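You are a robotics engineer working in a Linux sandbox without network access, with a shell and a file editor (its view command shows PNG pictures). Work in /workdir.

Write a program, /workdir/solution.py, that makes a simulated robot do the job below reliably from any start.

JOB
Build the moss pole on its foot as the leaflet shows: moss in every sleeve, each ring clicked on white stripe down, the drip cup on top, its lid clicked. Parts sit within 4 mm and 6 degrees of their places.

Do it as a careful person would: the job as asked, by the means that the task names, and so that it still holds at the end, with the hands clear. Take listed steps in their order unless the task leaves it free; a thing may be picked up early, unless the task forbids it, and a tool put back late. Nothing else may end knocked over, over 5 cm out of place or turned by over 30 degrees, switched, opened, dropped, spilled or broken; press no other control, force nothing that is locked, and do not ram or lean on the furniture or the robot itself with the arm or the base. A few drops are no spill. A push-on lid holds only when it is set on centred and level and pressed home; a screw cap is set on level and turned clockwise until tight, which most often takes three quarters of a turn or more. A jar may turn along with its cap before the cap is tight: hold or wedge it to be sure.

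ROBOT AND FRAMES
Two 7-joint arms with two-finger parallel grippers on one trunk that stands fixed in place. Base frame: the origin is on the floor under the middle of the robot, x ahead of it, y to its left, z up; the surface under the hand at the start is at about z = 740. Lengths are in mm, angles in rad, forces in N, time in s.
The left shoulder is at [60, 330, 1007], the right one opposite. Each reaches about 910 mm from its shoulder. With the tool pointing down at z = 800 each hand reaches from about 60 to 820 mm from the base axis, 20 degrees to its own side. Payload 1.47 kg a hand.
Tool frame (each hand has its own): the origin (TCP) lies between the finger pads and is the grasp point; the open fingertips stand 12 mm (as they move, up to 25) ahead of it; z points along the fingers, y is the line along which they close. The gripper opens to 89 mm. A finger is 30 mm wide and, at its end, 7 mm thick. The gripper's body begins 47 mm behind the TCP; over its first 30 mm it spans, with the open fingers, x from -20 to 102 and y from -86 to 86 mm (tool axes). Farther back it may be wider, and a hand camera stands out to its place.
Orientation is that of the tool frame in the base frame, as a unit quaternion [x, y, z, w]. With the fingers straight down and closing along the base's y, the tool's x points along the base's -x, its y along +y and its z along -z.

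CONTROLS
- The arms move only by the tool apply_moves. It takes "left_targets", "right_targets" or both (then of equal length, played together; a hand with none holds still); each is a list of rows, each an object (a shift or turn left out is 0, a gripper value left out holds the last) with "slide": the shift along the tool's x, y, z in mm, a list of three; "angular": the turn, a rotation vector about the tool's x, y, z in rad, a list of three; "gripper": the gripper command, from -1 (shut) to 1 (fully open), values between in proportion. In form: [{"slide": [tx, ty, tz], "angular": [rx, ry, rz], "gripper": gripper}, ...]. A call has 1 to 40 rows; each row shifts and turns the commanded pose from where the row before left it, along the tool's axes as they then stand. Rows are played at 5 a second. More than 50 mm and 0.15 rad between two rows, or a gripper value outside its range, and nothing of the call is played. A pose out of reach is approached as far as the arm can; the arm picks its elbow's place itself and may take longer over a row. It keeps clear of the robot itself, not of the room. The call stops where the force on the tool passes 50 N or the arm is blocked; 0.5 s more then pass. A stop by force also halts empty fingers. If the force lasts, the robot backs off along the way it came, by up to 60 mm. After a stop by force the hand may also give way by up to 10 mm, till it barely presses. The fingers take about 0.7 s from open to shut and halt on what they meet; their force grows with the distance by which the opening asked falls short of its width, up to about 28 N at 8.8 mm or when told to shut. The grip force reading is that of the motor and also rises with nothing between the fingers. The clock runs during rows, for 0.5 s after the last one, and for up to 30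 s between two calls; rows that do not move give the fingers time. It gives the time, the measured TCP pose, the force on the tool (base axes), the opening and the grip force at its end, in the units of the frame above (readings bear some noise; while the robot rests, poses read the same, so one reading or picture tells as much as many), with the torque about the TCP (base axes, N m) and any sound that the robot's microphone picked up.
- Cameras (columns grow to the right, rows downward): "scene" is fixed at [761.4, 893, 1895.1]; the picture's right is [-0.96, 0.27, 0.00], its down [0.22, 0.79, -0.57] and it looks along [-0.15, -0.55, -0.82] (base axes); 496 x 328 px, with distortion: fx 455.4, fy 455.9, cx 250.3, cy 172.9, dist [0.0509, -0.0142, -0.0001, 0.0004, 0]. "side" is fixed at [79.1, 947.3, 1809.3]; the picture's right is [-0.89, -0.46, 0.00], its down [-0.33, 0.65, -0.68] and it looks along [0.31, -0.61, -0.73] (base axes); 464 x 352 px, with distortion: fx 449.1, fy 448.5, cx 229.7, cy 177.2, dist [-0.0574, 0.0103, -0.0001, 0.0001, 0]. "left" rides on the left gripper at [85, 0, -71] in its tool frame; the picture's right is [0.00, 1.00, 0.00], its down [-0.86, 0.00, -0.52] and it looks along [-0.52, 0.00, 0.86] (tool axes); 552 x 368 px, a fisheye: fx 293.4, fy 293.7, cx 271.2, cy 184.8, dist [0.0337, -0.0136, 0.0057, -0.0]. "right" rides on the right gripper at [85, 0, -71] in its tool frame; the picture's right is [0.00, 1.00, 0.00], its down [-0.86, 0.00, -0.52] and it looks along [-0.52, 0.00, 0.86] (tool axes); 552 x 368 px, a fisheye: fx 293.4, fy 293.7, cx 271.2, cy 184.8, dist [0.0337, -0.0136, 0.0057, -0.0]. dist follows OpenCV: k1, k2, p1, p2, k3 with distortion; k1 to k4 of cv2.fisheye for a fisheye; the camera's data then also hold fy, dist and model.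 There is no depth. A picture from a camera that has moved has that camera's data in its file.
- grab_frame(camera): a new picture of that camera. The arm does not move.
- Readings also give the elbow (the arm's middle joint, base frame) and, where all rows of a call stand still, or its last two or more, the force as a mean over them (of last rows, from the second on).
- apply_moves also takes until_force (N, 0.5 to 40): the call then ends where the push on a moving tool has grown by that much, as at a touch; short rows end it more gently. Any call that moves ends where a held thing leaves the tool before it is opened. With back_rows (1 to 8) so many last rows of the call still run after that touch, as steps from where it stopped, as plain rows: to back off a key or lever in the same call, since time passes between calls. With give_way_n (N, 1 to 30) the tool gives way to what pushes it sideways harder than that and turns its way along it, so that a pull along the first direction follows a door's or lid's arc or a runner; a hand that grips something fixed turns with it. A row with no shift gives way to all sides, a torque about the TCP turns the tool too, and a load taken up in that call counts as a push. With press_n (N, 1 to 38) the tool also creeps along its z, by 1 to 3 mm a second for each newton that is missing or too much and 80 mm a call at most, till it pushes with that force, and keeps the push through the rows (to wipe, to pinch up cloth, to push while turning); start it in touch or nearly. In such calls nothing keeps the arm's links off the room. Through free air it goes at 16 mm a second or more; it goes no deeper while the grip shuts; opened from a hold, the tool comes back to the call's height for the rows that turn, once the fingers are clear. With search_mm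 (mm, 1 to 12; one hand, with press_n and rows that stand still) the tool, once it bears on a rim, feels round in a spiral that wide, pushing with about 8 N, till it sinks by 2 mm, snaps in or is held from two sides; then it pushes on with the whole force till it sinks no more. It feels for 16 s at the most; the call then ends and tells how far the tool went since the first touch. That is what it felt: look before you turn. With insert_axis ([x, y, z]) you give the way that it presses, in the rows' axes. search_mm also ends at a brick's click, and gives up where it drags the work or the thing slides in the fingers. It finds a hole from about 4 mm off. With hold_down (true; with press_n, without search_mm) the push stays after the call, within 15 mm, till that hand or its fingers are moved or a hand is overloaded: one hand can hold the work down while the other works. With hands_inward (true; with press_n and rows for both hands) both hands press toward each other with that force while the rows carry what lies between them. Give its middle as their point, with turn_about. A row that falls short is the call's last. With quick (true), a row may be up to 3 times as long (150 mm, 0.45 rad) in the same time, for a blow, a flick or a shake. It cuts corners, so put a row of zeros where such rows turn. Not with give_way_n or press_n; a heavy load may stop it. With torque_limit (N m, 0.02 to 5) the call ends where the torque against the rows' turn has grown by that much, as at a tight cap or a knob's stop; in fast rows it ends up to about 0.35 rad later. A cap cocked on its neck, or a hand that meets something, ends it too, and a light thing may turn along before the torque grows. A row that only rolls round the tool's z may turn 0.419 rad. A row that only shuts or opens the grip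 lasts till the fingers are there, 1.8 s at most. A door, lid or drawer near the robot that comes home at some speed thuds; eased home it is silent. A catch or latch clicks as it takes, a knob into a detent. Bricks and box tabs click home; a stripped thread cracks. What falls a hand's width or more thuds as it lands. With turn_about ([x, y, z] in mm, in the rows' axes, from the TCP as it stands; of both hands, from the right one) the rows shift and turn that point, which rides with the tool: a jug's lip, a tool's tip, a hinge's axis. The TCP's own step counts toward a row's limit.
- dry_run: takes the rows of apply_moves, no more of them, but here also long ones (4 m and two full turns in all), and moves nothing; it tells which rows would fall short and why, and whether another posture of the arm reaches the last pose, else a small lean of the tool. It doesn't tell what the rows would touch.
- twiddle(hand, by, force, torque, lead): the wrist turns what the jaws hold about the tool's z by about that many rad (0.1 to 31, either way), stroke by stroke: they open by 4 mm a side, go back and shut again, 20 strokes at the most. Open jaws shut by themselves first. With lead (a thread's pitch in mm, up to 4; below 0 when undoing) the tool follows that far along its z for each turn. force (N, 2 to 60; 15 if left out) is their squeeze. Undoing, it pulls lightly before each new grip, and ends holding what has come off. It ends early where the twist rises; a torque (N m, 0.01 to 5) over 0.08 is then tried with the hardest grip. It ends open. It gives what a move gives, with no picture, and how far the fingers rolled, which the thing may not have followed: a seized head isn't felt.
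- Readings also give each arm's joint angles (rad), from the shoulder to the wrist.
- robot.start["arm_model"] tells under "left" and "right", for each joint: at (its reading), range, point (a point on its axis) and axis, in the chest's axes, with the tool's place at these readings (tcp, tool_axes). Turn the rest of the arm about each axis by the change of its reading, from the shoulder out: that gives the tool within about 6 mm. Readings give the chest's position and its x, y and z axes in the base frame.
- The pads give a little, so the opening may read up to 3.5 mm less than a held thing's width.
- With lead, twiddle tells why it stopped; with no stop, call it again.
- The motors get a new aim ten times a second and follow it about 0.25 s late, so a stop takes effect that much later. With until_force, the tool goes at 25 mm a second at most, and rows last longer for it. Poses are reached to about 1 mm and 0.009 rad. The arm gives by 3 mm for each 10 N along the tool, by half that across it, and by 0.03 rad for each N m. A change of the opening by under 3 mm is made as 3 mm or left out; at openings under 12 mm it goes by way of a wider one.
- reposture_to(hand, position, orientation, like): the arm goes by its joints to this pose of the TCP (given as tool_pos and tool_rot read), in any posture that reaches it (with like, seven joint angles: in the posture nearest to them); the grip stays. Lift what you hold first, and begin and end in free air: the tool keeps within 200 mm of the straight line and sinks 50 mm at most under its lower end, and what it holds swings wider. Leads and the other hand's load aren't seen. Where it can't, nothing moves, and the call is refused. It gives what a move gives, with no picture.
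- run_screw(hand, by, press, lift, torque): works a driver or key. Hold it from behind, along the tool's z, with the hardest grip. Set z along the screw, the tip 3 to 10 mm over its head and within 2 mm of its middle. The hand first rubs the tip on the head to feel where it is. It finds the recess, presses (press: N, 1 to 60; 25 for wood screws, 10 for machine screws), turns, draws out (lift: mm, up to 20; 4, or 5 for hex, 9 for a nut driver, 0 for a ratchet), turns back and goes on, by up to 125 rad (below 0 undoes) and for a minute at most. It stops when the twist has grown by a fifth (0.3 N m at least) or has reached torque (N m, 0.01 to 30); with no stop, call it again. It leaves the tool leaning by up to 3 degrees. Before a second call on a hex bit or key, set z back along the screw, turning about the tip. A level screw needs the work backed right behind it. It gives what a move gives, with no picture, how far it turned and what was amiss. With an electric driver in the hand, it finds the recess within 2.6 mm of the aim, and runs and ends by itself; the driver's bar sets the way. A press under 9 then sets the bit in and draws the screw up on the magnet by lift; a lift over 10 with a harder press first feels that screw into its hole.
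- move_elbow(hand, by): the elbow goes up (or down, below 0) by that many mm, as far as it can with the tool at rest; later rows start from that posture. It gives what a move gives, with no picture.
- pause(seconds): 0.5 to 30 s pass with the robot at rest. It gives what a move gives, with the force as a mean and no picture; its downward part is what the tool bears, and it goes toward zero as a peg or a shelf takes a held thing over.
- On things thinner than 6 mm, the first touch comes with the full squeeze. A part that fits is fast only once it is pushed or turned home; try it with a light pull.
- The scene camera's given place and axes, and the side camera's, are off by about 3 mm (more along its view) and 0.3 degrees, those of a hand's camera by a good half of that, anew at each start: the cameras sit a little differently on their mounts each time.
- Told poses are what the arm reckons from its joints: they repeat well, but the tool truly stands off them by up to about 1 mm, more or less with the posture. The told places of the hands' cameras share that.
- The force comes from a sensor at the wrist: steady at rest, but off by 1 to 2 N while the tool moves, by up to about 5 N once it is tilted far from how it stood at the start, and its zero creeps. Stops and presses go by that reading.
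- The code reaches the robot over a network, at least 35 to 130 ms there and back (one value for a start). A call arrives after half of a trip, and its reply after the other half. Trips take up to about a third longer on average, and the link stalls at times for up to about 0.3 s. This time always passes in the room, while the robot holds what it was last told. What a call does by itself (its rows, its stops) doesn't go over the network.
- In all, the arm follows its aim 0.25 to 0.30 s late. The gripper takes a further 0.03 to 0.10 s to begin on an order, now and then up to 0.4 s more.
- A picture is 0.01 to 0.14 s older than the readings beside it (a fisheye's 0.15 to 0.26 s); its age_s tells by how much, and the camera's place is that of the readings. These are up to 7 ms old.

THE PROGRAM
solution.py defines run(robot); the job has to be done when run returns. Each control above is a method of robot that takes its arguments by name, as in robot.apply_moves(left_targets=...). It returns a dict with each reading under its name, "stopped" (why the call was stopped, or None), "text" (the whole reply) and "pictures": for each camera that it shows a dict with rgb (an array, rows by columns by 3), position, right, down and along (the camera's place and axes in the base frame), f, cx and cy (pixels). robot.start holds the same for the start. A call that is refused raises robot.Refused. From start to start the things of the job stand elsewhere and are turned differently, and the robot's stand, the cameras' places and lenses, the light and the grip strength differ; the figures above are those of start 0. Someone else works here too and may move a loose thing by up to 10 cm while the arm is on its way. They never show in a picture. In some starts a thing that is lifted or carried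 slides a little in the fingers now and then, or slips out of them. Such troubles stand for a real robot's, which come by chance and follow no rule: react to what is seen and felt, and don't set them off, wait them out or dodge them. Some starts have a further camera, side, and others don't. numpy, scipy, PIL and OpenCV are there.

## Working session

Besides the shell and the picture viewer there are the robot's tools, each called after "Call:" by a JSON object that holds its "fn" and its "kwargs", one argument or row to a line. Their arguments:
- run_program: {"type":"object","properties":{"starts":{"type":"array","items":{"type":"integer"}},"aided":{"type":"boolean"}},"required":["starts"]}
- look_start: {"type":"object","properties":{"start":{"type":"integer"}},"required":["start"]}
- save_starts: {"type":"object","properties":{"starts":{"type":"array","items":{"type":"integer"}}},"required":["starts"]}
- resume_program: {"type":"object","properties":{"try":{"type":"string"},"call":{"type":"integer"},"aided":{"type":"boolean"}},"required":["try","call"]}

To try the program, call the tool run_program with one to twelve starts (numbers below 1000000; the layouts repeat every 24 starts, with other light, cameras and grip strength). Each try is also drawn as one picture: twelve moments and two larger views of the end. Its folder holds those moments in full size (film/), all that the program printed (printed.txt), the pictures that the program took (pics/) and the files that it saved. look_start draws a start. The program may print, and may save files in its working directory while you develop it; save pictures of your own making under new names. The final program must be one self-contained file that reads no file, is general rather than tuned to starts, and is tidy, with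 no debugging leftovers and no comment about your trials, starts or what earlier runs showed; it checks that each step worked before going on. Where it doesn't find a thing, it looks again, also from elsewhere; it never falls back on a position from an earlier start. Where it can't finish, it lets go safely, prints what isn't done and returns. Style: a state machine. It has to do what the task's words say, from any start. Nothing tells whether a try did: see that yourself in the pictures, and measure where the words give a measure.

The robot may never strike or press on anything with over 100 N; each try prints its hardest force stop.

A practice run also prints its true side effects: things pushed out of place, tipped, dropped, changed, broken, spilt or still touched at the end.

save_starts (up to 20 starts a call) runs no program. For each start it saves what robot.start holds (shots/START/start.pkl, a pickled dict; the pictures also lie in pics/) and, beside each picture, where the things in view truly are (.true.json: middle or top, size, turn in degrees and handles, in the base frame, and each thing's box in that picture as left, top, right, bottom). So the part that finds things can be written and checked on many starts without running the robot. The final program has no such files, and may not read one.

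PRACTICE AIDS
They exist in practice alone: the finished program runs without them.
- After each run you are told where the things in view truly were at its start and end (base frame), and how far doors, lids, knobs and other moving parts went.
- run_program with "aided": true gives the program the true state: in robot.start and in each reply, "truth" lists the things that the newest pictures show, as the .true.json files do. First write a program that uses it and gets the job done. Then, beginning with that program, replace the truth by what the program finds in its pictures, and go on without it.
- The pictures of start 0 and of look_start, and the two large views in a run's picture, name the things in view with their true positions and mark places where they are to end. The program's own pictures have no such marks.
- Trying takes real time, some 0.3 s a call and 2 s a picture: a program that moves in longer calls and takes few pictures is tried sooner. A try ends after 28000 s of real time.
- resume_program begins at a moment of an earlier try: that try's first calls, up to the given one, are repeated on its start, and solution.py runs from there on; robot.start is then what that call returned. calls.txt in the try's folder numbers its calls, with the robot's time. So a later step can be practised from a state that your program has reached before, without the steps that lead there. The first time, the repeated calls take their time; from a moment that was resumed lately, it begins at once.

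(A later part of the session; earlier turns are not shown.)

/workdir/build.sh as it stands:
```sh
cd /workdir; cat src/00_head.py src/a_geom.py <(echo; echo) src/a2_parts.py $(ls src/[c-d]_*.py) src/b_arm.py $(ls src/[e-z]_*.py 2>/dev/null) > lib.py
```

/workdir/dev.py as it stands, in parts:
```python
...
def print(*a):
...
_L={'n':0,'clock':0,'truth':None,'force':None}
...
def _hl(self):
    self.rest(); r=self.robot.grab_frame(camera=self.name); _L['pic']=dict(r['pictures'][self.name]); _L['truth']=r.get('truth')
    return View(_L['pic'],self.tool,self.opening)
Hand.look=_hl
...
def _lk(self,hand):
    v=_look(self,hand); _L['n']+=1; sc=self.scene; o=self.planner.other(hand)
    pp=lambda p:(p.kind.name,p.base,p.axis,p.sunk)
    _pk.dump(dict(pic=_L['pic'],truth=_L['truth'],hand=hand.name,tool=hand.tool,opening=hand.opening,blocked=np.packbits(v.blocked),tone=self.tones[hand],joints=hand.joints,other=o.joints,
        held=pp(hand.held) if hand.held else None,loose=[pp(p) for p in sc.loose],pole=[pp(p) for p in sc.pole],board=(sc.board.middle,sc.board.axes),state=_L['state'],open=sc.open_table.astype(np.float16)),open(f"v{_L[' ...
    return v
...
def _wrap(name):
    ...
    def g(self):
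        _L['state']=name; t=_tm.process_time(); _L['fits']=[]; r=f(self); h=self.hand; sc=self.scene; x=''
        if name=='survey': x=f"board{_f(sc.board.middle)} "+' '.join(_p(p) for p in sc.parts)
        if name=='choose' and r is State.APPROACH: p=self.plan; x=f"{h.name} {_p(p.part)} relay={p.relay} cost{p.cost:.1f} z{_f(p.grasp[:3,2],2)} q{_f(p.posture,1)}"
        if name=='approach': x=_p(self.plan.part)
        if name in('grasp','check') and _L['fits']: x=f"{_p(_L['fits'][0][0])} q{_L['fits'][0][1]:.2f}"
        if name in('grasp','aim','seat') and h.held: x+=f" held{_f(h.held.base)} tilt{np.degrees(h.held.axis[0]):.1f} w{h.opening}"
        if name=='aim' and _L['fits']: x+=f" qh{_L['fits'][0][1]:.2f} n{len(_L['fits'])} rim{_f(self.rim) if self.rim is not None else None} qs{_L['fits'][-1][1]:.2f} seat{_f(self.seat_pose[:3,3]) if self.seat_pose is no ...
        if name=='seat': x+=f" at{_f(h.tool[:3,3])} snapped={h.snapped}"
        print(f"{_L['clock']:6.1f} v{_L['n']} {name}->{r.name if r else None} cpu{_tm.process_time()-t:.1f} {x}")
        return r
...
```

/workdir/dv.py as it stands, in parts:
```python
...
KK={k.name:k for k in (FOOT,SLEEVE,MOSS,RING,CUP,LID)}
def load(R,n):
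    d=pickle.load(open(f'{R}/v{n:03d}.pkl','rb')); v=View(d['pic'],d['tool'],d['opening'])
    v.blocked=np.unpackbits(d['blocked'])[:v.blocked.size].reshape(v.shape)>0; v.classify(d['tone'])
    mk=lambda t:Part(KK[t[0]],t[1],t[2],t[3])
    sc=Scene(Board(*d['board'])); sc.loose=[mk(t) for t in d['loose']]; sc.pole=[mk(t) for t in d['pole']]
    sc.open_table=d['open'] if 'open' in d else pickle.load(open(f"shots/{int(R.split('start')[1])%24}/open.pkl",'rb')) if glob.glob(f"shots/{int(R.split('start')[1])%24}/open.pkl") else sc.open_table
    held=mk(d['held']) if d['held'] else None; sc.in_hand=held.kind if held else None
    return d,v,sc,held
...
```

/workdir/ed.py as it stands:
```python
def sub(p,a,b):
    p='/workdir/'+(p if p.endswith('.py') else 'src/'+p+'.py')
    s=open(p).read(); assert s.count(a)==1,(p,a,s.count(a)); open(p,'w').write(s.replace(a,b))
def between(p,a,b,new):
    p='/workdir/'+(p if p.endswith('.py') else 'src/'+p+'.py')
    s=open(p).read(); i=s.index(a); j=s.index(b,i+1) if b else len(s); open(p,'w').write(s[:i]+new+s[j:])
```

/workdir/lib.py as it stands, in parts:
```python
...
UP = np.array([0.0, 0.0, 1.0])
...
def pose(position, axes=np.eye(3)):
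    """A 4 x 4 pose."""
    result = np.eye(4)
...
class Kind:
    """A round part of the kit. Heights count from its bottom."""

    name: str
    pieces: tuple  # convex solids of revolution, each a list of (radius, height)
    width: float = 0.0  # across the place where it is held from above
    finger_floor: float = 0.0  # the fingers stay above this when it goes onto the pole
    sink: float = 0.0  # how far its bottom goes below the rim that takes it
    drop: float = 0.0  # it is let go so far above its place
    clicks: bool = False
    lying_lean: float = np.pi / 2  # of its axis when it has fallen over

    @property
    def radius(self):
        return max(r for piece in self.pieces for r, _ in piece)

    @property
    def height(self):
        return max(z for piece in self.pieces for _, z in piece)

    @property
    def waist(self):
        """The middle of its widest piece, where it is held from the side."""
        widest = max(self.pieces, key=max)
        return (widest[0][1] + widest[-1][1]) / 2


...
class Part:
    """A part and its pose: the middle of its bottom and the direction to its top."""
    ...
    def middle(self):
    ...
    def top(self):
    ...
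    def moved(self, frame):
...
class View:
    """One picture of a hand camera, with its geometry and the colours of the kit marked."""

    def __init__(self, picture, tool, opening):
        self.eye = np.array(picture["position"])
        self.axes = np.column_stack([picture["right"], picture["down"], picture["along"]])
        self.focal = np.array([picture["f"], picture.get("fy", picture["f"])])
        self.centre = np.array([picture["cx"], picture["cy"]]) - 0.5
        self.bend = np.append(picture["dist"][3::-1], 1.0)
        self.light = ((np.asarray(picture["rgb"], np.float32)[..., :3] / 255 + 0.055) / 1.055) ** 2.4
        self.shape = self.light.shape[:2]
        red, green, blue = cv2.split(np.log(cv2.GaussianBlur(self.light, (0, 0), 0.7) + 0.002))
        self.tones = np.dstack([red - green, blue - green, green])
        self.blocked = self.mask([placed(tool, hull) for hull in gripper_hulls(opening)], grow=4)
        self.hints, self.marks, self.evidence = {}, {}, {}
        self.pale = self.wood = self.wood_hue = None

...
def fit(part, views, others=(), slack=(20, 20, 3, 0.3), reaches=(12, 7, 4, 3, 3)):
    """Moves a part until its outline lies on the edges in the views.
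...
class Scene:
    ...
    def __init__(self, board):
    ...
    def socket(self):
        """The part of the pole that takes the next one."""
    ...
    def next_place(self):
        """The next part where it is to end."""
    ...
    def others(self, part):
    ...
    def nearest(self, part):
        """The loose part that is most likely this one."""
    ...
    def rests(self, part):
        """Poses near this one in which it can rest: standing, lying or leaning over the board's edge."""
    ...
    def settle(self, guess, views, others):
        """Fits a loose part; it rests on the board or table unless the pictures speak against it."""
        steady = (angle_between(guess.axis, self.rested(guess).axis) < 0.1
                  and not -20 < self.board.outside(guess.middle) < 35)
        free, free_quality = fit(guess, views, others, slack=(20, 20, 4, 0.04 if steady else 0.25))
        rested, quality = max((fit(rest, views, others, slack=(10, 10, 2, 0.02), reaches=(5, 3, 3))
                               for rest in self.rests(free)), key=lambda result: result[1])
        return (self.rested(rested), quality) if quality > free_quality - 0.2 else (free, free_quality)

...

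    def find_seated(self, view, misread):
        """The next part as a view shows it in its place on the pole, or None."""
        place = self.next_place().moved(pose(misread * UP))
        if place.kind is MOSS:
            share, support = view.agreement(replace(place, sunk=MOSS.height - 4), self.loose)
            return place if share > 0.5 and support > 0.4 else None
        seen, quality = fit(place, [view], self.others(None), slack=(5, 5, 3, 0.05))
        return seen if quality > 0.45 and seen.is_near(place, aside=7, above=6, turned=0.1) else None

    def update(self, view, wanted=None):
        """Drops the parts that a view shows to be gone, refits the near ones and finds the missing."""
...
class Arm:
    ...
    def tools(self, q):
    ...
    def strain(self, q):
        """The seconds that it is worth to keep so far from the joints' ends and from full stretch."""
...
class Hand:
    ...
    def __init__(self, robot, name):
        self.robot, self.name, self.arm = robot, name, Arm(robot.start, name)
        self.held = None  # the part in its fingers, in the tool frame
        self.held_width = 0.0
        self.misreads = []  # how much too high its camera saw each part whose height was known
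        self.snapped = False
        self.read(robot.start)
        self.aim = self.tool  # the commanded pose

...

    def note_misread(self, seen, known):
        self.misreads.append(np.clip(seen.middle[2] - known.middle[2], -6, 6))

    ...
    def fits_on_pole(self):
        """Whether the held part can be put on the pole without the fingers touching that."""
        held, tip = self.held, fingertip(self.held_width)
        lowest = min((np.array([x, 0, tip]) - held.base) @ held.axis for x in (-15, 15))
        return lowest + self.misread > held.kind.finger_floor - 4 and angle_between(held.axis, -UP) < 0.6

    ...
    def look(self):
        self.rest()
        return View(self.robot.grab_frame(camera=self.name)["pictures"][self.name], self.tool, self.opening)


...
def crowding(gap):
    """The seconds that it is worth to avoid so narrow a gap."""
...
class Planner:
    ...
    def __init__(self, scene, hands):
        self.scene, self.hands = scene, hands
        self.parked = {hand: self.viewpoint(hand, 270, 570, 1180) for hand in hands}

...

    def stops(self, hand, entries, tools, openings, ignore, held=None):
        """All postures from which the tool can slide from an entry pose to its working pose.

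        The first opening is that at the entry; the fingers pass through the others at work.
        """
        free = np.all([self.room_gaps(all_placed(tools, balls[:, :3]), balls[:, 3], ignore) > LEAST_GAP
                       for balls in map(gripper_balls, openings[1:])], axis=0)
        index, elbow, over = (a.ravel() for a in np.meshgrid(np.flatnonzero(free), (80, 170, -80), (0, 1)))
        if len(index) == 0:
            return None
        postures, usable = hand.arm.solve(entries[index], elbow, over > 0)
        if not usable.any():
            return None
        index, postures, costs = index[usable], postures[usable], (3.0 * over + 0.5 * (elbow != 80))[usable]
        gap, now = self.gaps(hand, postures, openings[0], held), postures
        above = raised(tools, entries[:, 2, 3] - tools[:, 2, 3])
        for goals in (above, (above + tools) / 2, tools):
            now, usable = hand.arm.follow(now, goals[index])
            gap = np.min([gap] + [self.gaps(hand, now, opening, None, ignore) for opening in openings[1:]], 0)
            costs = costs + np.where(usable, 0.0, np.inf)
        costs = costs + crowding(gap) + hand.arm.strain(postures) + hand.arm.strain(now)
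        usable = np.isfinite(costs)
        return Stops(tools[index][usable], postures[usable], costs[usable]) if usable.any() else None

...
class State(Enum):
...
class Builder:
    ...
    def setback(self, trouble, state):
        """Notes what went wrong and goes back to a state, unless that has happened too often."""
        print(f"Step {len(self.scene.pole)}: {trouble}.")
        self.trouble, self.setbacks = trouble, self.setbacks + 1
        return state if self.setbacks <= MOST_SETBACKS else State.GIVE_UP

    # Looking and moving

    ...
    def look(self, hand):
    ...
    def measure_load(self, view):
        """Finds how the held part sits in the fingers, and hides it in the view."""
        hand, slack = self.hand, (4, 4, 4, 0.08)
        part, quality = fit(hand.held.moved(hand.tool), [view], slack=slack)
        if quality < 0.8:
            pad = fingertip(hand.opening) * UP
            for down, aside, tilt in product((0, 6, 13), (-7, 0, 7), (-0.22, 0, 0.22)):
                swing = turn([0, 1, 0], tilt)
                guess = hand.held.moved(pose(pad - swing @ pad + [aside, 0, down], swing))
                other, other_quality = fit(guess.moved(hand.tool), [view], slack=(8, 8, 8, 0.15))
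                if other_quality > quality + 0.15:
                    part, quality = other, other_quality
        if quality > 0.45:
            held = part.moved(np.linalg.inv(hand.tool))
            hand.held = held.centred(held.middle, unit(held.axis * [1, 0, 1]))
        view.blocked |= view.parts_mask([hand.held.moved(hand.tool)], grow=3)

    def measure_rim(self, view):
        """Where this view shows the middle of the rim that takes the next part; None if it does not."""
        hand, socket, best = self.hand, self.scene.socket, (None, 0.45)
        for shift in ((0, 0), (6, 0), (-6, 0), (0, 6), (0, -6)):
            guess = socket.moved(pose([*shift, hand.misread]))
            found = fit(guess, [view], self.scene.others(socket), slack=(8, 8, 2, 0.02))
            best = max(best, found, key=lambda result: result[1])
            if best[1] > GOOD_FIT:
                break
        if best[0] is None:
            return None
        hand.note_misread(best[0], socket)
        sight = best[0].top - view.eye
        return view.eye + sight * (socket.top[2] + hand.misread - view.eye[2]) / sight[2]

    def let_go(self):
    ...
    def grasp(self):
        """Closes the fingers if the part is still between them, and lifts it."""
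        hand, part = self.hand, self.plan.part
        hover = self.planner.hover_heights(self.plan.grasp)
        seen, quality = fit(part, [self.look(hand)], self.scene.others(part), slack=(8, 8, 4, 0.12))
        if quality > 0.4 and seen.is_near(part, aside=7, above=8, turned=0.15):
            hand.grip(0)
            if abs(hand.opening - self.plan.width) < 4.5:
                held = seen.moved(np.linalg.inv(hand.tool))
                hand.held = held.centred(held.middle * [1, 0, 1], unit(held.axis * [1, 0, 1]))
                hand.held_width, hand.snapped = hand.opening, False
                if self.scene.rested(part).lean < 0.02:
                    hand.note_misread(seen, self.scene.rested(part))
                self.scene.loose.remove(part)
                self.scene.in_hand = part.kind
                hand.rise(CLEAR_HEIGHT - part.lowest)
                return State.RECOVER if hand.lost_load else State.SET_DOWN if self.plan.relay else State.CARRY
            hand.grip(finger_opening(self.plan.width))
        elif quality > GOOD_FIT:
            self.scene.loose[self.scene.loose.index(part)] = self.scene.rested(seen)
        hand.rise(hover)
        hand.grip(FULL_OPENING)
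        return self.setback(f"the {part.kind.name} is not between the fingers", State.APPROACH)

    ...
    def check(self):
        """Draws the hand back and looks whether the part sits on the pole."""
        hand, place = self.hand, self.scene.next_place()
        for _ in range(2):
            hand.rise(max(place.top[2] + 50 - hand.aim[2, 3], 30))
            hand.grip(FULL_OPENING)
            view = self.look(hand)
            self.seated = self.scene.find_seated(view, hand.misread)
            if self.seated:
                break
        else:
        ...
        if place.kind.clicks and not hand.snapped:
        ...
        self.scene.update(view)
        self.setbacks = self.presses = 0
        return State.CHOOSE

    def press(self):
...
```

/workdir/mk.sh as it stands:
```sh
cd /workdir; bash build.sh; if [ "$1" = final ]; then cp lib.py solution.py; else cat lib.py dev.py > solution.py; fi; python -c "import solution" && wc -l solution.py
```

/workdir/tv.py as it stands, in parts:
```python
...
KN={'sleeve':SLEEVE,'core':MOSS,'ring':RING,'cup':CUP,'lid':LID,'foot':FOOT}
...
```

Call:
{"fn": "run_program", "kwargs": {
  "starts": [24,25,26,27,28,29,30,31],
  "aided": true
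}}

```text
start 24: the program ran to its end; ended at 428 s after 264 calls; force stops 0; side effects: none; picture: runs/020_start24/film.png
truly, at the start (base frame, mm): cast pole foot middle [454.0, 46.0, 763.0], turned -83.0 degrees; black mesh sleeve middle [576.0, 273.0, 791.0], turned -104.0 degrees; pressed moss core middle [486.0, 163.0, 788.0], turned 149.0 degrees; black mesh sleeve middle [601.0, 66.0, 791.0], turned -141.0 degrees; pressed moss core middle [522.0, 510.0, 760.0], turned 177.0 degrees; black mesh sleeve middle [535.0, 381.0, 791.0], turned -143.0 degrees; pressed moss core middle [661.0, 293.0, 788.0], turned 165.0 degrees; white drip cup middle [677.0, -11.0, 774.0], turned 5.0 degrees; green joining ring middle [591.0, -34.0, 763.0], turned 168.0 degrees; green joining ring middle [412.0, -212.0, 763.0], turned 144.0 degrees; green joining ring middle [415.0, -310.0, 763.0], turned 26.0 degrees; blue drip lid middle [627.0, -213.0, 762.0], turned 29.0 degrees; moss pole kit board middle [530.0, 42.0, 744.0], turned -90.0 degrees; moss pole leaflet middle [870.0, -78.0, 873.0], turned -86.0 degrees
truly, at the end (base frame, mm): cast pole foot middle [454.0, 46.0, 763.0], turned -83.0 degrees; black mesh sleeve middle [454.0, 47.0, 891.0], turned -140.0 degrees; pressed moss core middle [454.0, 46.0, 803.0], turned 137.0 degrees; black mesh sleeve middle [454.0, 46.0, 803.0], turned -158.0 degrees; pressed moss core middle [453.0, 46.0, 979.0], turned 162.0 degrees; black mesh sleeve middle [454.0, 47.0, 979.0], turned 140.0 degrees; pressed moss core middle [454.0, 46.0, 891.0], turned 135.0 degrees; white drip cup middle [455.0, 47.0, 1050.0], turned 49.0 degrees; green joining ring middle [454.0, 46.0, 851.0], turned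 164.0 degrees; green joining ring middle [454.0, 47.0, 939.0], turned 154.0 degrees; green joining ring middle [454.0, 47.0, 1027.0], turned 116.0 degrees; blue drip lid middle [455.0, 47.0, 1082.0], turned 29.0 degrees
The moss pole is built.

start 25: the program ran to its end; ended at 261 s after 147 calls; force stops 0; side effects: none; picture: runs/020_start25/film.png
truly, at the start (base frame, mm): cast pole foot middle [488.0, -59.0, 763.0], turned 143.0 degrees; black mesh sleeve middle [572.0, 356.0, 791.0], turned 150.0 degrees; pressed moss core middle [526.0, 178.0, 788.0], turned -165.0 degrees; black mesh sleeve middle [583.0, 77.0, 791.0], turned 130.0 degrees; pressed moss core middle [484.0, 99.0, 788.0], turned 19.0 degrees; black mesh sleeve middle [448.0, 196.0, 791.0], turned -14.0 degrees; pressed moss core middle [343.0, 43.0, 788.0], turned 37.0 degrees; white drip cup middle [550.0, -277.0, 774.0], turned -147.0 degrees; green joining ring middle [332.0, -142.0, 763.0], turned -41.0 degrees; green joining ring middle [321.0, -35.0, 763.0], turned 166.0 degrees; green joining ring middle [385.0, -296.0, 763.0], turned -165.0 degrees; blue drip lid middle [529.0, -393.0, 762.0], turned -133.0 degrees; moss pole kit board middle [480.0, -61.0, 744.0], turned -91.0 degrees
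truly, at the end (base frame, mm): cast pole foot middle [488.0, -59.0, 763.0], turned 143.0 degrees; black mesh sleeve middle [572.0, 356.0, 791.0], turned 150.0 degrees; pressed moss core middle [526.0, 178.0, 788.0], turned -165.0 degrees; black mesh sleeve middle [488.0, -59.0, 803.0], turned 100.0 degrees; pressed moss core middle [380.0, 117.0, 788.0], turned 13.0 degrees; black mesh sleeve middle [448.0, 196.0, 791.0], turned -14.0 degrees; pressed moss core middle [343.0, 43.0, 788.0], turned 37.0 degrees; white drip cup middle [550.0, -277.0, 774.0], turned -147.0 degrees; green joining ring middle [332.0, -142.0, 763.0], turned -41.0 degrees; green joining ring middle [321.0, -35.0, 763.0], turned 166.0 degrees; green joining ring middle [385.0, -296.0, 763.0], turned -165.0 degrees; blue drip lid middle [529.0, -393.0, 762.0], turned -133.0 degrees
Step 2: the moss is not where it was seen.
Step 2: the moss cannot go on the pole as it is held.
Step 2: the moss cannot go on the pole as it is held.
Step 2: the moss cannot go on the pole as it is held.
Step 2: the moss cannot go on the pole as it is held.
Step 2: the moss cannot go on the pole as it is held.
Step 2: the moss cannot go on the pole as it is held.
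Step 2: the moss cannot go on the pole as it is held.
Not done, because the moss cannot go on the pole as it is held. Still to go on the pole: moss, ring, sleeve, moss, ring, sleeve, moss, ring, cup, lid.

start 26: the program ran to its end; ended at 400 s after 245 calls; force stops 0; side effects: none; picture: runs/020_start26/film.png
truly, at the start (base frame, mm): cast pole foot middle [556.0, -120.0, 763.0], turned 177.0 degrees; black mesh sleeve middle [523.0, 42.0, 791.0], turned -169.0 degrees; pressed moss core middle [515.0, 315.0, 788.0], turned 144.0 degrees; black mesh sleeve middle [613.0, 102.0, 791.0], turned 1.0 degrees; pressed moss core middle [419.0, 185.0, 788.0], turned -123.0 degrees; black mesh sleeve middle [590.0, 278.0, 791.0], turned 36.0 degrees; pressed moss core middle [613.0, 30.0, 788.0], turned -57.0 degrees; white drip cup middle [648.0, -234.0, 774.0], turned -57.0 degrees; green joining ring middle [407.0, 44.0, 763.0], turned -77.0 degrees; green joining ring middle [388.0, -418.0, 763.0], turned 27.0 degrees; green joining ring middle [414.0, -321.0, 763.0], turned 17.0 degrees; blue drip lid middle [520.0, -473.0, 762.0], turned 53.0 degrees; moss pole kit board middle [538.0, -91.0, 744.0], turned -89.0 degrees
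truly, at the end (base frame, mm): cast pole foot middle [556.0, -120.0, 763.0], turned 177.0 degrees; black mesh sleeve middle [557.0, -120.0, 803.0], turned 177.0 degrees; pressed moss core middle [555.0, -121.0, 979.0], turned -169.0 degrees; black mesh sleeve middle [556.0, -120.0, 891.0], turned -44.0 degrees; pressed moss core middle [555.0, -121.0, 891.0], turned 179.0 degrees; black mesh sleeve middle [556.0, -120.0, 979.0], turned -56.0 degrees; pressed moss core middle [557.0, -119.0, 803.0], turned -94.0 degrees; white drip cup middle [556.0, -121.0, 1050.0], turned -57.0 degrees; green joining ring middle [557.0, -120.0, 851.0], turned -92.0 degrees; green joining ring middle [556.0, -120.0, 1027.0], turned 116.0 degrees; green joining ring middle [556.0, -120.0, 939.0], turned 93.0 degrees; blue drip lid middle [556.0, -121.0, 1082.0], turned 128.0 degrees
The moss pole is built.

start 27: the program ran to its end; ended at 422 s after 265 calls; force stops 0; side effects: none; picture: runs/020_start27/film.png
truly, at the start (base frame, mm): cast pole foot middle [345.0, -124.0, 763.0], turned -92.0 degrees; black mesh sleeve middle [578.0, 56.0, 791.0], turned -76.0 degrees; pressed moss core middle [296.0, 12.0, 788.0], turned 70.0 degrees; black mesh sleeve middle [546.0, -205.0, 791.0], turned -74.0 degrees; pressed moss core middle [310.0, 78.0, 788.0], turned -15.0 degrees; black mesh sleeve middle [397.0, 178.0, 791.0], turned -122.0 degrees; pressed moss core middle [410.0, 56.0, 788.0], turned 82.0 degrees; white drip cup middle [255.0, -447.0, 770.0], turned -167.0 degrees; green joining ring middle [284.0, -326.0, 763.0], turned -1.0 degrees; green joining ring middle [401.0, -381.0, 763.0], turned 70.0 degrees; green joining ring middle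 [374.0, -541.0, 763.0], turned 82.0 degrees; blue drip lid middle [499.0, -466.0, 762.0], turned -84.0 degrees; moss pole leaflet middle [775.0, -309.0, 873.0], turned -101.0 degrees; moss pole kit board middle [430.0, -160.0, 744.0], turned -90.0 degrees
truly, at the end (base frame, mm): cast pole foot middle [345.0, -124.0, 763.0], turned -92.0 degrees; black mesh sleeve middle [345.0, -124.0, 803.0], turned -107.0 degrees; pressed moss core middle [345.0, -125.0, 891.0], turned 93.0 degrees; black mesh sleeve middle [346.0, -124.0, 891.0], turned -45.0 degrees; pressed moss core middle [345.0, -123.0, 979.0], turned -28.0 degrees; black mesh sleeve middle [346.0, -124.0, 979.0], turned -91.0 degrees; pressed moss core middle [344.0, -124.0, 803.0], turned 89.0 degrees; white drip cup middle [346.0, -124.0, 1050.0], turned -29.0 degrees; green joining ring middle [345.0, -124.0, 851.0], turned -29.0 degrees; green joining ring middle [346.0, -124.0, 939.0], turned 93.0 degrees; green joining ring middle [346.0, -124.0, 1027.0], turned 162.0 degrees; blue drip lid middle [346.0, -124.0, 1082.0], turned -84.0 degrees
Step 2: the moss is not where it was seen.
Step 6: the part or the pole has shifted.
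Step 6: the ring cannot go on the pole as it is held.
The moss pole is built.

start 28: the program ran to its end; ended at 427 s after 264 calls; force stops 0; side effects: none; picture: runs/020_start28/film.png
truly, at the start (base frame, mm): cast pole foot middle [492.0, -76.0, 763.0], turned -88.0 degrees; black mesh sleeve middle [328.0, 0.0, 791.0], turned -176.0 degrees; pressed moss core middle [499.0, 166.0, 788.0], turned -144.0 degrees; black mesh sleeve middle [478.0, 337.0, 791.0], turned -90.0 degrees; pressed moss core middle [453.0, 100.0, 788.0], turned -168.0 degrees; black mesh sleeve middle [436.0, 242.0, 791.0], turned 161.0 degrees; pressed moss core middle [381.0, 391.0, 760.0], turned 2.0 degrees; white drip cup middle [405.0, -316.0, 774.0], turned -23.0 degrees; green joining ring middle [620.0, -280.0, 763.0], turned -112.0 degrees; green joining ring middle [369.0, -103.0, 763.0], turned 71.0 degrees; green joining ring middle [353.0, -401.0, 763.0], turned 177.0 degrees; blue drip lid middle [462.0, -472.0, 762.0], turned 167.0 degrees; moss pole kit board middle [485.0, -75.0, 744.0], turned -88.0 degrees; moss pole leaflet middle [827.0, -157.0, 873.0], turned -107.0 degrees
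truly, at the end (base frame, mm): cast pole foot middle [492.0, -76.0, 763.0], turned -88.0 degrees; black mesh sleeve middle [492.0, -76.0, 803.0], turned 167.0 degrees; pressed moss core middle [492.0, -77.0, 891.0], turned 154.0 degrees; black mesh sleeve middle [492.0, -77.0, 979.0], turned -150.0 degrees; pressed moss core middle [493.0, -77.0, 803.0], turned 166.0 degrees; black mesh sleeve middle [492.0, -76.0, 891.0], turned 85.0 degrees; pressed moss core middle [493.0, -77.0, 979.0], turned 24.0 degrees; white drip cup middle [492.0, -76.0, 1050.0], turned 22.0 degrees; green joining ring middle [492.0, -76.0, 939.0], turned -99.0 degrees; green joining ring middle [492.0, -76.0, 851.0], turned 70.0 degrees; green joining ring middle [492.0, -77.0, 1027.0], turned -153.0 degrees; blue drip lid middle [492.0, -76.0, 1082.0], turned -133.0 degrees
The moss pole is built.

start 29: the program ran to its end; ended at 403 s after 251 calls; force stops 0; side effects: none; picture: runs/020_start29/film.png
truly, at the start (base frame, mm): cast pole foot middle [498.0, -172.0, 763.0], turned 101.0 degrees; black mesh sleeve middle [429.0, -55.0, 791.0], turned 180.0 degrees; pressed moss core middle [640.0, 247.0, 788.0], turned 63.0 degrees; black mesh sleeve middle [656.0, -14.0, 791.0], turned -52.0 degrees; pressed moss core middle [567.0, 92.0, 788.0], turned 63.0 degrees; black mesh sleeve middle [520.0, 193.0, 791.0], turned 119.0 degrees; pressed moss core middle [404.0, 169.0, 788.0], turned -2.0 degrees; white drip cup middle [629.0, -258.0, 774.0], turned -130.0 degrees; green joining ring middle [363.0, -167.0, 763.0], turned -64.0 degrees; green joining ring middle [574.0, -348.0, 763.0], turned -107.0 degrees; green joining ring middle [397.0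, -539.0, 763.0], turned 122.0 degrees; blue drip lid middle [571.0, -515.0, 762.0], turned -57.0 degrees; moss pole kit board middle [527.0, -135.0, 744.0], turned -87.0 degrees
truly, at the end (base frame, mm): cast pole foot middle [499.0, -172.0, 763.0], turned 101.0 degrees; black mesh sleeve middle [499.0, -172.0, 803.0], turned 150.0 degrees; pressed moss core middle [499.0, -172.0, 979.0], turned 52.0 degrees; black mesh sleeve middle [499.0, -172.0, 891.0], turned -68.0 degrees; pressed moss core middle [498.0, -173.0, 803.0], turned 16.0 degrees; black mesh sleeve middle [499.0, -172.0, 979.0], turned 29.0 degrees; pressed moss core middle [499.0, -171.0, 891.0], turned -3.0 degrees; white drip cup middle [499.0, -172.0, 1050.0], turned -55.0 degrees; green joining ring middle [499.0, -172.0, 851.0], turned -5.0 degrees; green joining ring middle [499.0, -172.0, 939.0], turned -138.0 degrees; green joining ring middle [499.0, -172.0, 1027.0], turned -161.0 degrees; blue drip lid middle [499.0, -172.0, 1082.0], turned -12.0 degrees
The moss pole is built.

start 30: the program ran to its end; ended at 413 s after 247 calls; force stops 0; side effects: none; picture: runs/020_start30/film.png
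truly, at the start (base frame, mm): cast pole foot middle [505.0, -62.0, 763.0], turned -114.0 degrees; black mesh sleeve middle [373.0, -3.0, 791.0], turned 162.0 degrees; pressed moss core middle [387.0, 74.0, 788.0], turned -25.0 degrees; black mesh sleeve middle [628.0, -12.0, 791.0], turned 97.0 degrees; pressed moss core middle [415.0, 142.0, 788.0], turned 150.0 degrees; black mesh sleeve middle [501.0, 295.0, 791.0], turned 122.0 degrees; pressed moss core middle [363.0, 223.0, 788.0], turned -47.0 degrees; white drip cup middle [622.0, 73.0, 774.0], turned -168.0 degrees; green joining ring middle [423.0, -216.0, 763.0], turned -136.0 degrees; green joining ring middle [347.0, -75.0, 763.0], turned -3.0 degrees; green joining ring middle [329.0, -408.0, 763.0], turned 88.0 degrees; blue drip lid middle [568.0, -340.0, 762.0], turned 17.0 degrees; moss pole kit board middle [481.0, -39.0, 744.0], turned -91.0 degrees
truly, at the end (base frame, mm): cast pole foot middle [505.0, -62.0, 763.0], turned -114.0 degrees; black mesh sleeve middle [505.0, -62.0, 891.0], turned 161.0 degrees; pressed moss core middle [505.0, -63.0, 803.0], turned -36.0 degrees; black mesh sleeve middle [505.0, -62.0, 803.0], turned 98.0 degrees; pressed moss core middle [505.0, -61.0, 891.0], turned 105.0 degrees; black mesh sleeve middle [505.0, -62.0, 979.0], turned 88.0 degrees; pressed moss core middle [506.0, -61.0, 979.0], turned -88.0 degrees; white drip cup middle [506.0, -62.0, 1050.0], turned 162.0 degrees; green joining ring middle [505.0, -62.0, 851.0], turned -120.0 degrees; green joining ring middle [505.0, -62.0, 939.0], turned -4.0 degrees; green joining ring middle [505.0, -62.0, 1027.0], turned -168.0 degrees; blue drip lid middle [506.0, -62.0, 1082.0], turned 16.0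 degrees
The moss pole is built.

start 31: the program ran to its end; ended at 442 s after 255 calls; force stops 0; side effects: none; picture: runs/020_start31/film.png
truly, at the start (base frame, mm): cast pole foot middle [435.0, -53.0, 763.0], turned 2.0 degrees; black mesh sleeve middle [531.0, -162.0, 791.0], turned -48.0 degrees; pressed moss core middle [380.0, 130.0, 788.0], turned 21.0 degrees; black mesh sleeve middle [476.0, 128.0, 791.0], turned 141.0 degrees; pressed moss core middle [301.0, 161.0, 788.0], turned 10.0 degrees; black mesh sleeve middle [368.0, 308.0, 791.0], turned 152.0 degrees; pressed moss core middle [539.0, 397.0, 788.0], turned 131.0 degrees; white drip cup middle [315.0, -33.0, 774.0], turned -54.0 degrees; green joining ring middle [259.0, -256.0, 761.0], turned 2.0 degrees; green joining ring middle [404.0, -196.0, 763.0], turned -61.0 degrees; green joining ring middle [294.0, -349.0, 763.0], turned 2.0 degrees; blue drip lid middle [440.0, -286.0, 762.0], turned -113.0 degrees; moss pole kit board middle [424.0, -6.0, 744.0], turned -89.0 degrees; moss pole leaflet middle [789.0, -129.0, 873.0], turned -70.0 degrees
truly, at the end (base frame, mm): cast pole foot middle [435.0, -53.0, 763.0], turned 2.0 degrees; black mesh sleeve middle [435.0, -53.0, 803.0], turned -3.0 degrees; pressed moss core middle [436.0, -52.0, 803.0], turned 21.0 degrees; black mesh sleeve middle [435.0, -53.0, 891.0], turned 112.0 degrees; pressed moss core middle [435.0, -54.0, 891.0], turned 0.0 degrees; black mesh sleeve middle [436.0, -53.0, 979.0], turned 49.0 degrees; pressed moss core middle [437.0, -53.0, 979.0], turned 98.0 degrees; white drip cup middle [436.0, -53.0, 1050.0], turned -38.0 degrees; green joining ring middle [435.0,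 -53.0, 939.0], turned 62.0 degrees; green joining ring middle [435.0, -53.0, 851.0], turned -46.0 degrees; green joining ring middle [436.0, -53.0, 1027.0], turned 64.0 degrees; blue drip lid middle [436.0, -53.0, 1082.0], turned -35.0 degrees
The moss pole is built.
```

```bash
cd /workdir && sed -n 1,34p runs/020_start25/log.txt | cut -c1-200; grep -B5 -A6 "Step 6" runs/020_start27/log.txt | cut -c1-200 | head -24
```

```text
  22.2 v4 survey->CHOOSE cpu4.4 board[480.0, -60.0] sleeve[586.5, 76.9, 791.5]/0 sleeve[574.5, 357.7, 791.5]/0 sleeve[450.0, 196.3, 791.5]/0 moss[486.0, 99.7, 788.5]/0 moss[344.6, 42.3, 788.5]/0 moss[
  33.7 v4 choose->APPROACH cpu3.8 left sleeve[586.5, 76.9, 791.5]/0 relay=False cost6.2 z[0.0, 0.0, -1.0] q[-0.2, 0.6, 0.8, 1.7, -0.4, 1.1, 1.5]
  38.3 v5 approach->GRASP cpu0.1 sleeve[584.0, 76.4, 791.5]/0
  43.0 v6 grasp->CARRY cpu0.1 sleeve[583.7, 76.6, 791.6]/1 q0.92 held[-1.0, 0.0, 77.7] tilt0.6 w47.6
  44.2 v6 carry->AIM cpu0.1 
  47.1 v7 aim->SEAT cpu0.1  held[-1.5, 0.7, 79.0] tilt0.8 w47.6 qh0.87 n2 rim[488.4, -59.5, 777.1] qs1.00 seat[488.6, -58.7, 840.1]
      !52.1 left at [488.4, -59.1, 838.7] F[-0.7, 0.0, 0.3] w47.6  the force on the tool changed by as much as was asked []
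  53.2 v7 seat->CHECK cpu0.0  at[488.4, -59.1, 838.7] snapped=False
  56.6 v8 check->CHOOSE cpu0.1 sleeve[488.6, -59.4, 803.3]/1 q0.89
  66.6 v8 choose->APPROACH cpu4.2 right moss[486.0, 99.7, 788.5]/0 relay=False cost6.4 z[0.0, 0.0, -1.0] q[0.2, 0.6, 0.7, 1.5, -0.5, 1.1, 2.4]
Step 2: the moss is not where it was seen.
  67.7 v9 approach->CHOOSE cpu0.2 moss[486.0, 99.7, 788.5]/0
  73.5 v9 choose->APPROACH cpu4.3 right moss[422.9, 93.1, 788.5]/0 relay=False cost5.3 z[0.0, 0.0, -1.0] q[0.2, 0.5, 0.8, 1.8, -0.4, 1.0, 2.2]
  78.2 v10 approach->GRASP cpu0.1 moss[421.8, 93.6, 784.0]/1
  83.0 v11 grasp->CARRY cpu0.1 moss[421.4, 94.2, 783.3]/1 q0.90 held[-0.4, -0.0, 81.5] tilt0.1 w40.5
Step 2: the moss cannot go on the pole as it is held.
  83.0 v11 carry->SET_DOWN cpu0.0 
      !92.6 right at [379.8, 119.2, 825.2] F[-0.1, 0.2, 0.4] w40.5  the force on the tool changed by as much as was asked []
  97.3 v13 set_down->CHOOSE cpu0.7 
  97.3 v13 choose->APPROACH cpu4.2 right moss[379.9, 120.2, 788.5]/0 relay=False cost6.1 z[0.0, 0.0, -1.0] q[0.2, 0.5, 0.8, 1.8, -0.4, 1.0, 2.3]
 106.3 v14 approach->GRASP cpu0.1 moss[380.8, 119.6, 783.4]/1
 110.5 v15 grasp->CARRY cpu0.1 moss[380.3, 119.8, 783.2]/1 q0.92 held[-1.6, -0.0, 80.6] tilt0.2 w40.5
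Step 2: the moss cannot go on the pole as it is held.
 110.5 v15 carry->SET_DOWN cpu0.0 
      !120.2 right at [380.6, 118.8, 824.1] F[-0.1, 0.2, 0.6] w40.5  the force on the tool changed by as much as was asked []
 124.8 v17 set_down->CHOOSE cpu0.6 
 124.8 v17 choose->APPROACH cpu3.8 right moss[380.4, 120.7, 788.5]/0 relay=False cost5.9 z[0.0, 0.0, -1.0] q[0.2, 0.5, 0.8, 1.8, -0.4, 1.0, 2.5]
 133.4 v18 approach->GRASP cpu0.1 moss[381.0, 120.0, 783.9]/1
 138.3 v19 grasp->CARRY cpu0.1 moss[380.9, 120.1, 783.3]/1 q0.90 held[-1.1, -0.0, 81.0] tilt0.4 w40.5
Step 2: the moss cannot go on the pole as it is held.
 138.3 v19 carry->SET_DOWN cpu0.0 
      !147.0 right at [379.3, 118.8, 824.8] F[0.1, 0.1, 0.7] w40.5  the force on the tool changed by as much as was asked []
 151.9 v21 set_down->CHOOSE cpu0.7 
 151.9 v21 choose->APPROACH cpu4.1 right moss[379.5, 120.5, 788.5]/0 relay=False cost5.9 z[0.0, 0.0, -1.0] q[0.2, 0.5, 0.8, 1.8, -0.4, 1.0, 2.5]
 191.1 v25 check->CHOOSE cpu0.1 
 199.1 v25 choose->APPROACH cpu2.1 right ring[399.6, -381.8, 763.5]/0 relay=False cost15.4 z[0.0, 0.0, -1.0] q[1.0, -0.7, -1.1, 2.6, -0.7, 1.0, 2.5]
 205.4 v26 approach->GRASP cpu0.1 ring[400.3, -382.4, 763.5]/0
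 209.3 v27 grasp->CARRY cpu0.1 ring[400.2, -382.2, 767.2]/1 q0.93 held[-0.3, 0.0, 22.1] tilt1.0 w55.0
 212.4 v27 carry->AIM cpu0.4 
Step 6: the part or the pole has shifted.
 213.4 v28 aim->CARRY cpu0.3  held[-2.6, 0.1, 18.0] tilt-2.9 w54.7 qh0.00 n29 rim[344.6, -126.2, 937.2] qs1.00 seat[344.9, -125.1, 934.1]
Step 6: the ring cannot go on the pole as it is held.
 213.4 v28 carry->SET_DOWN cpu0.0 
      !224.9 right at [518.4, -283.4, 772.3] F[-0.3, 0.0, 0.1] w54.7  the force on the tool changed by as much as was asked []
 229.6 v30 set_down->CHOOSE cpu1.2 
 232.7 v30 choose->APPROACH cpu2.0 right ring[520.1, -280.7, 763.5]/0 relay=False cost9.6 z[0.0, 0.0, -1.0] q[2.0, -0.3, -1.8, 2.2, -0.4, 0.9, 2.2]
 239.2 v31 approach->GRASP cpu0.1 ring[520.8, -280.3, 763.5]/0
 243.7 v32 grasp->CARRY cpu0.1 ring[520.7, -280.5, 767.3]/0 q0.94 held[0.0, 0.0, 22.0] tilt0.6 w56.0
```

```bash
cd /workdir && python dv.py 20:27 om 28 33; grep -A3 "v32 grasp" runs/020_start27/log.txt | cut -c1-200; python - <<'EOF'
import pickle
d=pickle.load(open('/workdir/runs/020_start27/v028.pkl','rb')); print(d['tool'][:3,3].round(1),[ (t['centre'],t['tilt']) for t in d['truth'] if 'ring' in t['name']])
EOF
```

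```text
 243.7 v32 grasp->CARRY cpu0.1 ring[520.7, -280.5, 767.3]/0 q0.94 held[0.0, 0.0, 22.0] tilt0.6 w56.0
      reposture right True [329.0, -69.0, 1111.0] [2.02, -0.63, -0.86, 1.93, -0.47, 1.65, 2.54] [-0.12, 0.07, 0.05, 0.01, 0.08, -0.04, -0.07]
 247.2 v32 carry->AIM cpu0.5 
 249.7 v33 aim->SEAT cpu0.1  held[0.0, -0.2, 21.6] tilt0.4 w56.0 qh0.95 n2 rim[345.3, -126.2, 937.3] qs0.85 seat[345.1, -126.1, 948.9]
[346.4 -65.3 981.3] [([345.0, -124.0, 851.0], 0), ([347.0, -62.0, 977.0], 3), ([374.0, -541.0, 763.0], 0)]
```

View /workdir/v/a.png

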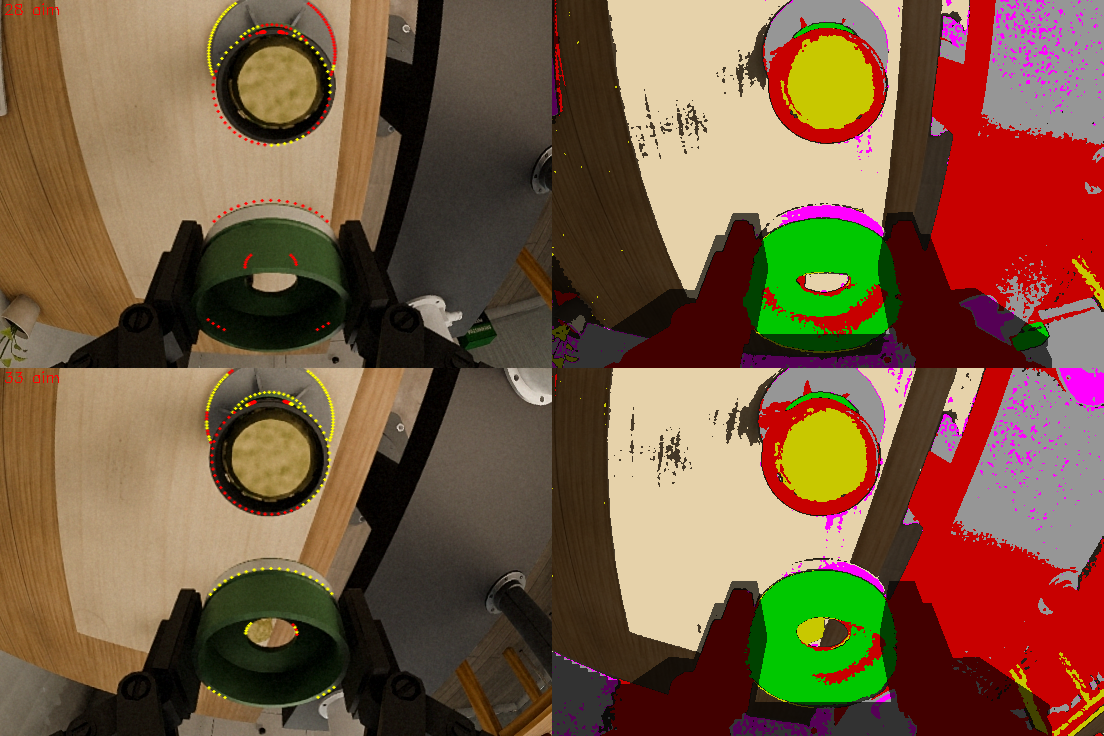

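```bash
cd /workdir && python - <<'EOF'
from ed import *
sub('c_vision','''    def __init__(self, picture, tool, opening):
        self.eye = np.array(picture["position"])
''','''    def __init__(self, picture, tool, opening, correction=0.0):
        self.correction = correction  # of the camera's told place, along the tool
        self.eye = picture["position"] + correction * tool[:3, 2]
''')
between('e_hand','    def note_misread','    @property\n    def lost_load','''    @property
    def correction(self):
        return float(np.median(self.corrections or [0.0]))

    def calibrate(self, view, seen, known):
        """Learns the camera's place from a part of known height; tells how much too high the view is."""
        self.corrections.append(np.clip(view.correction + seen.middle[2] - known.middle[2], -8, 8))
        return self.correction - view.correction

''')
sub('e_hand','self.misreads = []  # how much too high its camera saw each part whose height was known','self.corrections = []  # estimates of how far ahead of its told place the camera sits')
sub('e_hand','lowest + self.misread > held','lowest > held')
sub('e_hand','''        return View(self.robot.grab_frame(camera=self.name)["pictures"][self.name], self.tool, self.opening)
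''','''        picture = self.robot.grab_frame(camera=self.name)["pictures"][self.name]
        return View(picture, self.tool, self.opening, self.correction)
''')
sub('g_build','pose([*shift, hand.misread])','pose([*shift, 0])')
sub('g_build','''        hand.note_misread(best[0], socket)
        sight = best[0].top - view.eye
        return view.eye + sight * (socket.top[2] + hand.misread - view.eye[2]) / sight[2]
''','''        height, sight = socket.top[2] + self.hand.calibrate(view, best[0], socket), best[0].top - view.eye
        return view.eye + sight * (height - view.eye[2]) / sight[2]
''')
sub('g_build','hand, socket, best = self.hand, self.scene.socket, (None, 0.45)','socket, best = self.scene.socket, (None, 0.45)')
sub('g_build','''        seen, quality = fit(part, [self.look(hand)], self.scene.others(part), slack=(8, 8, 4, 0.12))
''','''        view, rest = self.look(hand), self.scene.rested(part)
        seen, quality = fit(part, [view], self.scene.others(part), slack=(8, 8, 4, 0.12))
''')
sub('g_build','''                held = seen.moved(np.linalg.inv(hand.tool))
''','''                if rest.lean < 0.02:
                    seen = seen.moved(pose(-hand.calibrate(view, seen, rest) * UP))
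                held = seen.moved(np.linalg.inv(hand.tool))
''')
sub('g_build','''                if self.scene.rested(part).lean < 0.02:
                    hand.note_misread(seen, self.scene.rested(part))
''','')
sub('g_build','find_seated(view, hand.misread)','find_seated(view)')
sub('g_build','product((0, 6, 13),','product((0, -6, 6, 13),')
sub('d_scene','def find_seated(self, view, misread):','def find_seated(self, view):')
sub('d_scene','self.next_place().moved(pose(misread * UP))','self.next_place()')
sub('d_scene','''        rested, quality = max((fit(rest, views, others, slack=(10, 10, 2, 0.02), reaches=(5, 3, 3))
                               for rest in self.rests(free)), key=lambda result: result[1])
''','''        rests = [rest.moved(pose(np.clip(free.middle[2] - rest.middle[2], -6, 6) * UP))
                 for rest in self.rests(free)]
        rested, quality = max((fit(rest, views, others, slack=(10, 10, 2, 0.02), reaches=(5, 3, 3))
                               for rest in rests), key=lambda result: result[1])
''')
sub('dev.py',"return View(_L['pic'],self.tool,self.opening)","return View(_L['pic'],self.tool,self.opening,self.correction)")
sub('dev.py',"dict(pic=_L['pic'],","dict(pic=_L['pic'],corr=v.correction,")
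sub('dev.py',"""w{h.opening}"
""","""w{h.opening} c{h.correction:.1f}"
""")
sub('dv.py',"View(d['pic'],d['tool'],d['opening'])","View(d['pic'],d['tool'],d['opening'],d.get('corr',0.))")
EOF
cp lib.py /tmp/lib_old.py; bash mk.sh; grep -n misread lib.py; cat > t_app.py <<'EOF'
from dv import *
import re
E=[]
for R in [r for a in sys.argv[1:] for r in sorted(glob.glob(f'runs/{int(a):03d}_*'))]:
    for l in open(R+'/log.txt'):
        m=re.match(r'\s*[\d.]+ v(\d+) approach->GRASP cpu\S+ ([a-z]+)(\[.*?\])',l)
        if not m: continue
        n=int(m[1]); d,v,sc,held=load(R,n); c=np.array(eval(m[3])); w=sc.nearest(Part(KK[m[2]],c)); sc.update(v,wanted=w); p=sc.nearest(w)
        T=[t for t in d['truth'] if KN.get(t['name'].split()[-1]) is w.kind]
        t=min(T,key=lambda t:np.linalg.norm(c-t['centre'])); e=p.middle-t['centre']; e0=c-t['centre']; dl=np.degrees(p.lean)-t['tilt']
        E.append((np.hypot(*e[:2]),abs(e[2]),np.hypot(*e0[:2]),abs(e0[2])))
        if np.hypot(*e[:2])>4.2 or abs(e[2])>2.5 or abs(dl)>4: print(R[5:],n,m[2],e.round(1),'was',e0.round(1),'lean %.0f/%d'%(np.degrees(p.lean),t['tilt']))
print(len(E),np.percentile(E,[50,90,99,100],axis=0).round(1).T.tolist())
EOF
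export OMP_NUM_THREADS=1; (python t_app.py 20 19 16 > /tmp/s1.txt 2>&1 & python t_app.py 12 14 > /tmp/s2.txt 2>&1; wait); cat /tmp/s1.txt /tmp/s2.txt
```

```text
1872 solution.py
019_start3 32 sleeve [-4.6  0.1  0.5] was [-4.2  0.1  0.5] lean 0/0
019_start3 36 moss [-3.6  3.5  0.5] was [-3.2  3.   0.5] lean 0/0
019_start3 49 lid [1.3 4.3 0.5] was [1.2 3.7 0.5] lean 0/0
016_start21 17 sleeve [-1.7  4.2  0.5] was [-1.7  4.   0.5] lean 0/0
016_start21 21 moss [0.7 4.5 0.5] was [0.6 3.6 0.5] lean 0/0
016_start21 45 lid [-2.8  4.7  0.5] was [-2.5  4.5  0.5] lean 0/0
145 [[1.7, 3.4, 4.8, 5.5], [0.5, 0.5, 0.5, 0.5], [1.6, 3.2, 4.4, 5.1], [0.5, 0.5, 4.7, 4.8]]
012_start4 33 moss [-0.2 -5.1  0.4] was [-0.2 -5.1  0.4] lean 90/90
166 [[1.6, 3.2, 4.1, 5.1], [0.5, 0.5, 0.7, 1.4], [1.6, 3.0, 4.1, 5.1], [0.5, 0.5, 0.7, 1.4]]
```

```bash
cd /workdir && python - <<'EOF'
from ed import *
sub('f_plan','''        self.parked = {hand:''','''        self.mishaps = []  # the hands and tool poses at which the present step has gone wrong
        self.parked = {hand:''')
sub('f_plan','''    def stops(self, hand, entries''','''    def wariness(self, hand, tools):
        """The seconds that it is worth not to try again as before: with this hand, from these poses."""
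        costs = np.zeros(len(tools))
        for tool in (tool for other, tool in self.mishaps if other is hand):
            near = np.linalg.norm(tools[:, :2, 3] - tool[:2, 3], axis=1) < 70
            costs += 1.5 + 8 * (near & (tools[:, :3, 0] @ tool[:3, 0] > 0.8))
        return costs

    def stops(self, hand, entries''')
sub('f_plan','''        costs = costs + crowding(gap) + hand.arm.strain(postures) + hand.arm.strain(now)
''','''        costs += crowding(gap) + hand.arm.strain(postures) + hand.arm.strain(now)
        costs += self.wariness(hand, entries[index])
''')
sub('g_build','''        self.trouble, self.setbacks = trouble, self.setbacks + 1
''','''        self.trouble, self.setbacks = trouble, self.setbacks + 1
        if self.hand:
            self.planner.mishaps.append((self.hand, self.hand.tool))
''')
sub('g_build','''        self.setbacks = self.presses = 0
        return State.CHOOSE
''','''        self.planner.mishaps.clear()
        self.setbacks = self.presses = 0
        return State.CHOOSE
''')
EOF
bash mk.sh; cat > judge.py <<'EOF'
# reads the last aided truth of each run's final views is not needed: prints only the noteworthy log lines
EOF
rm judge.py
```

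```text
1885 solution.py
```

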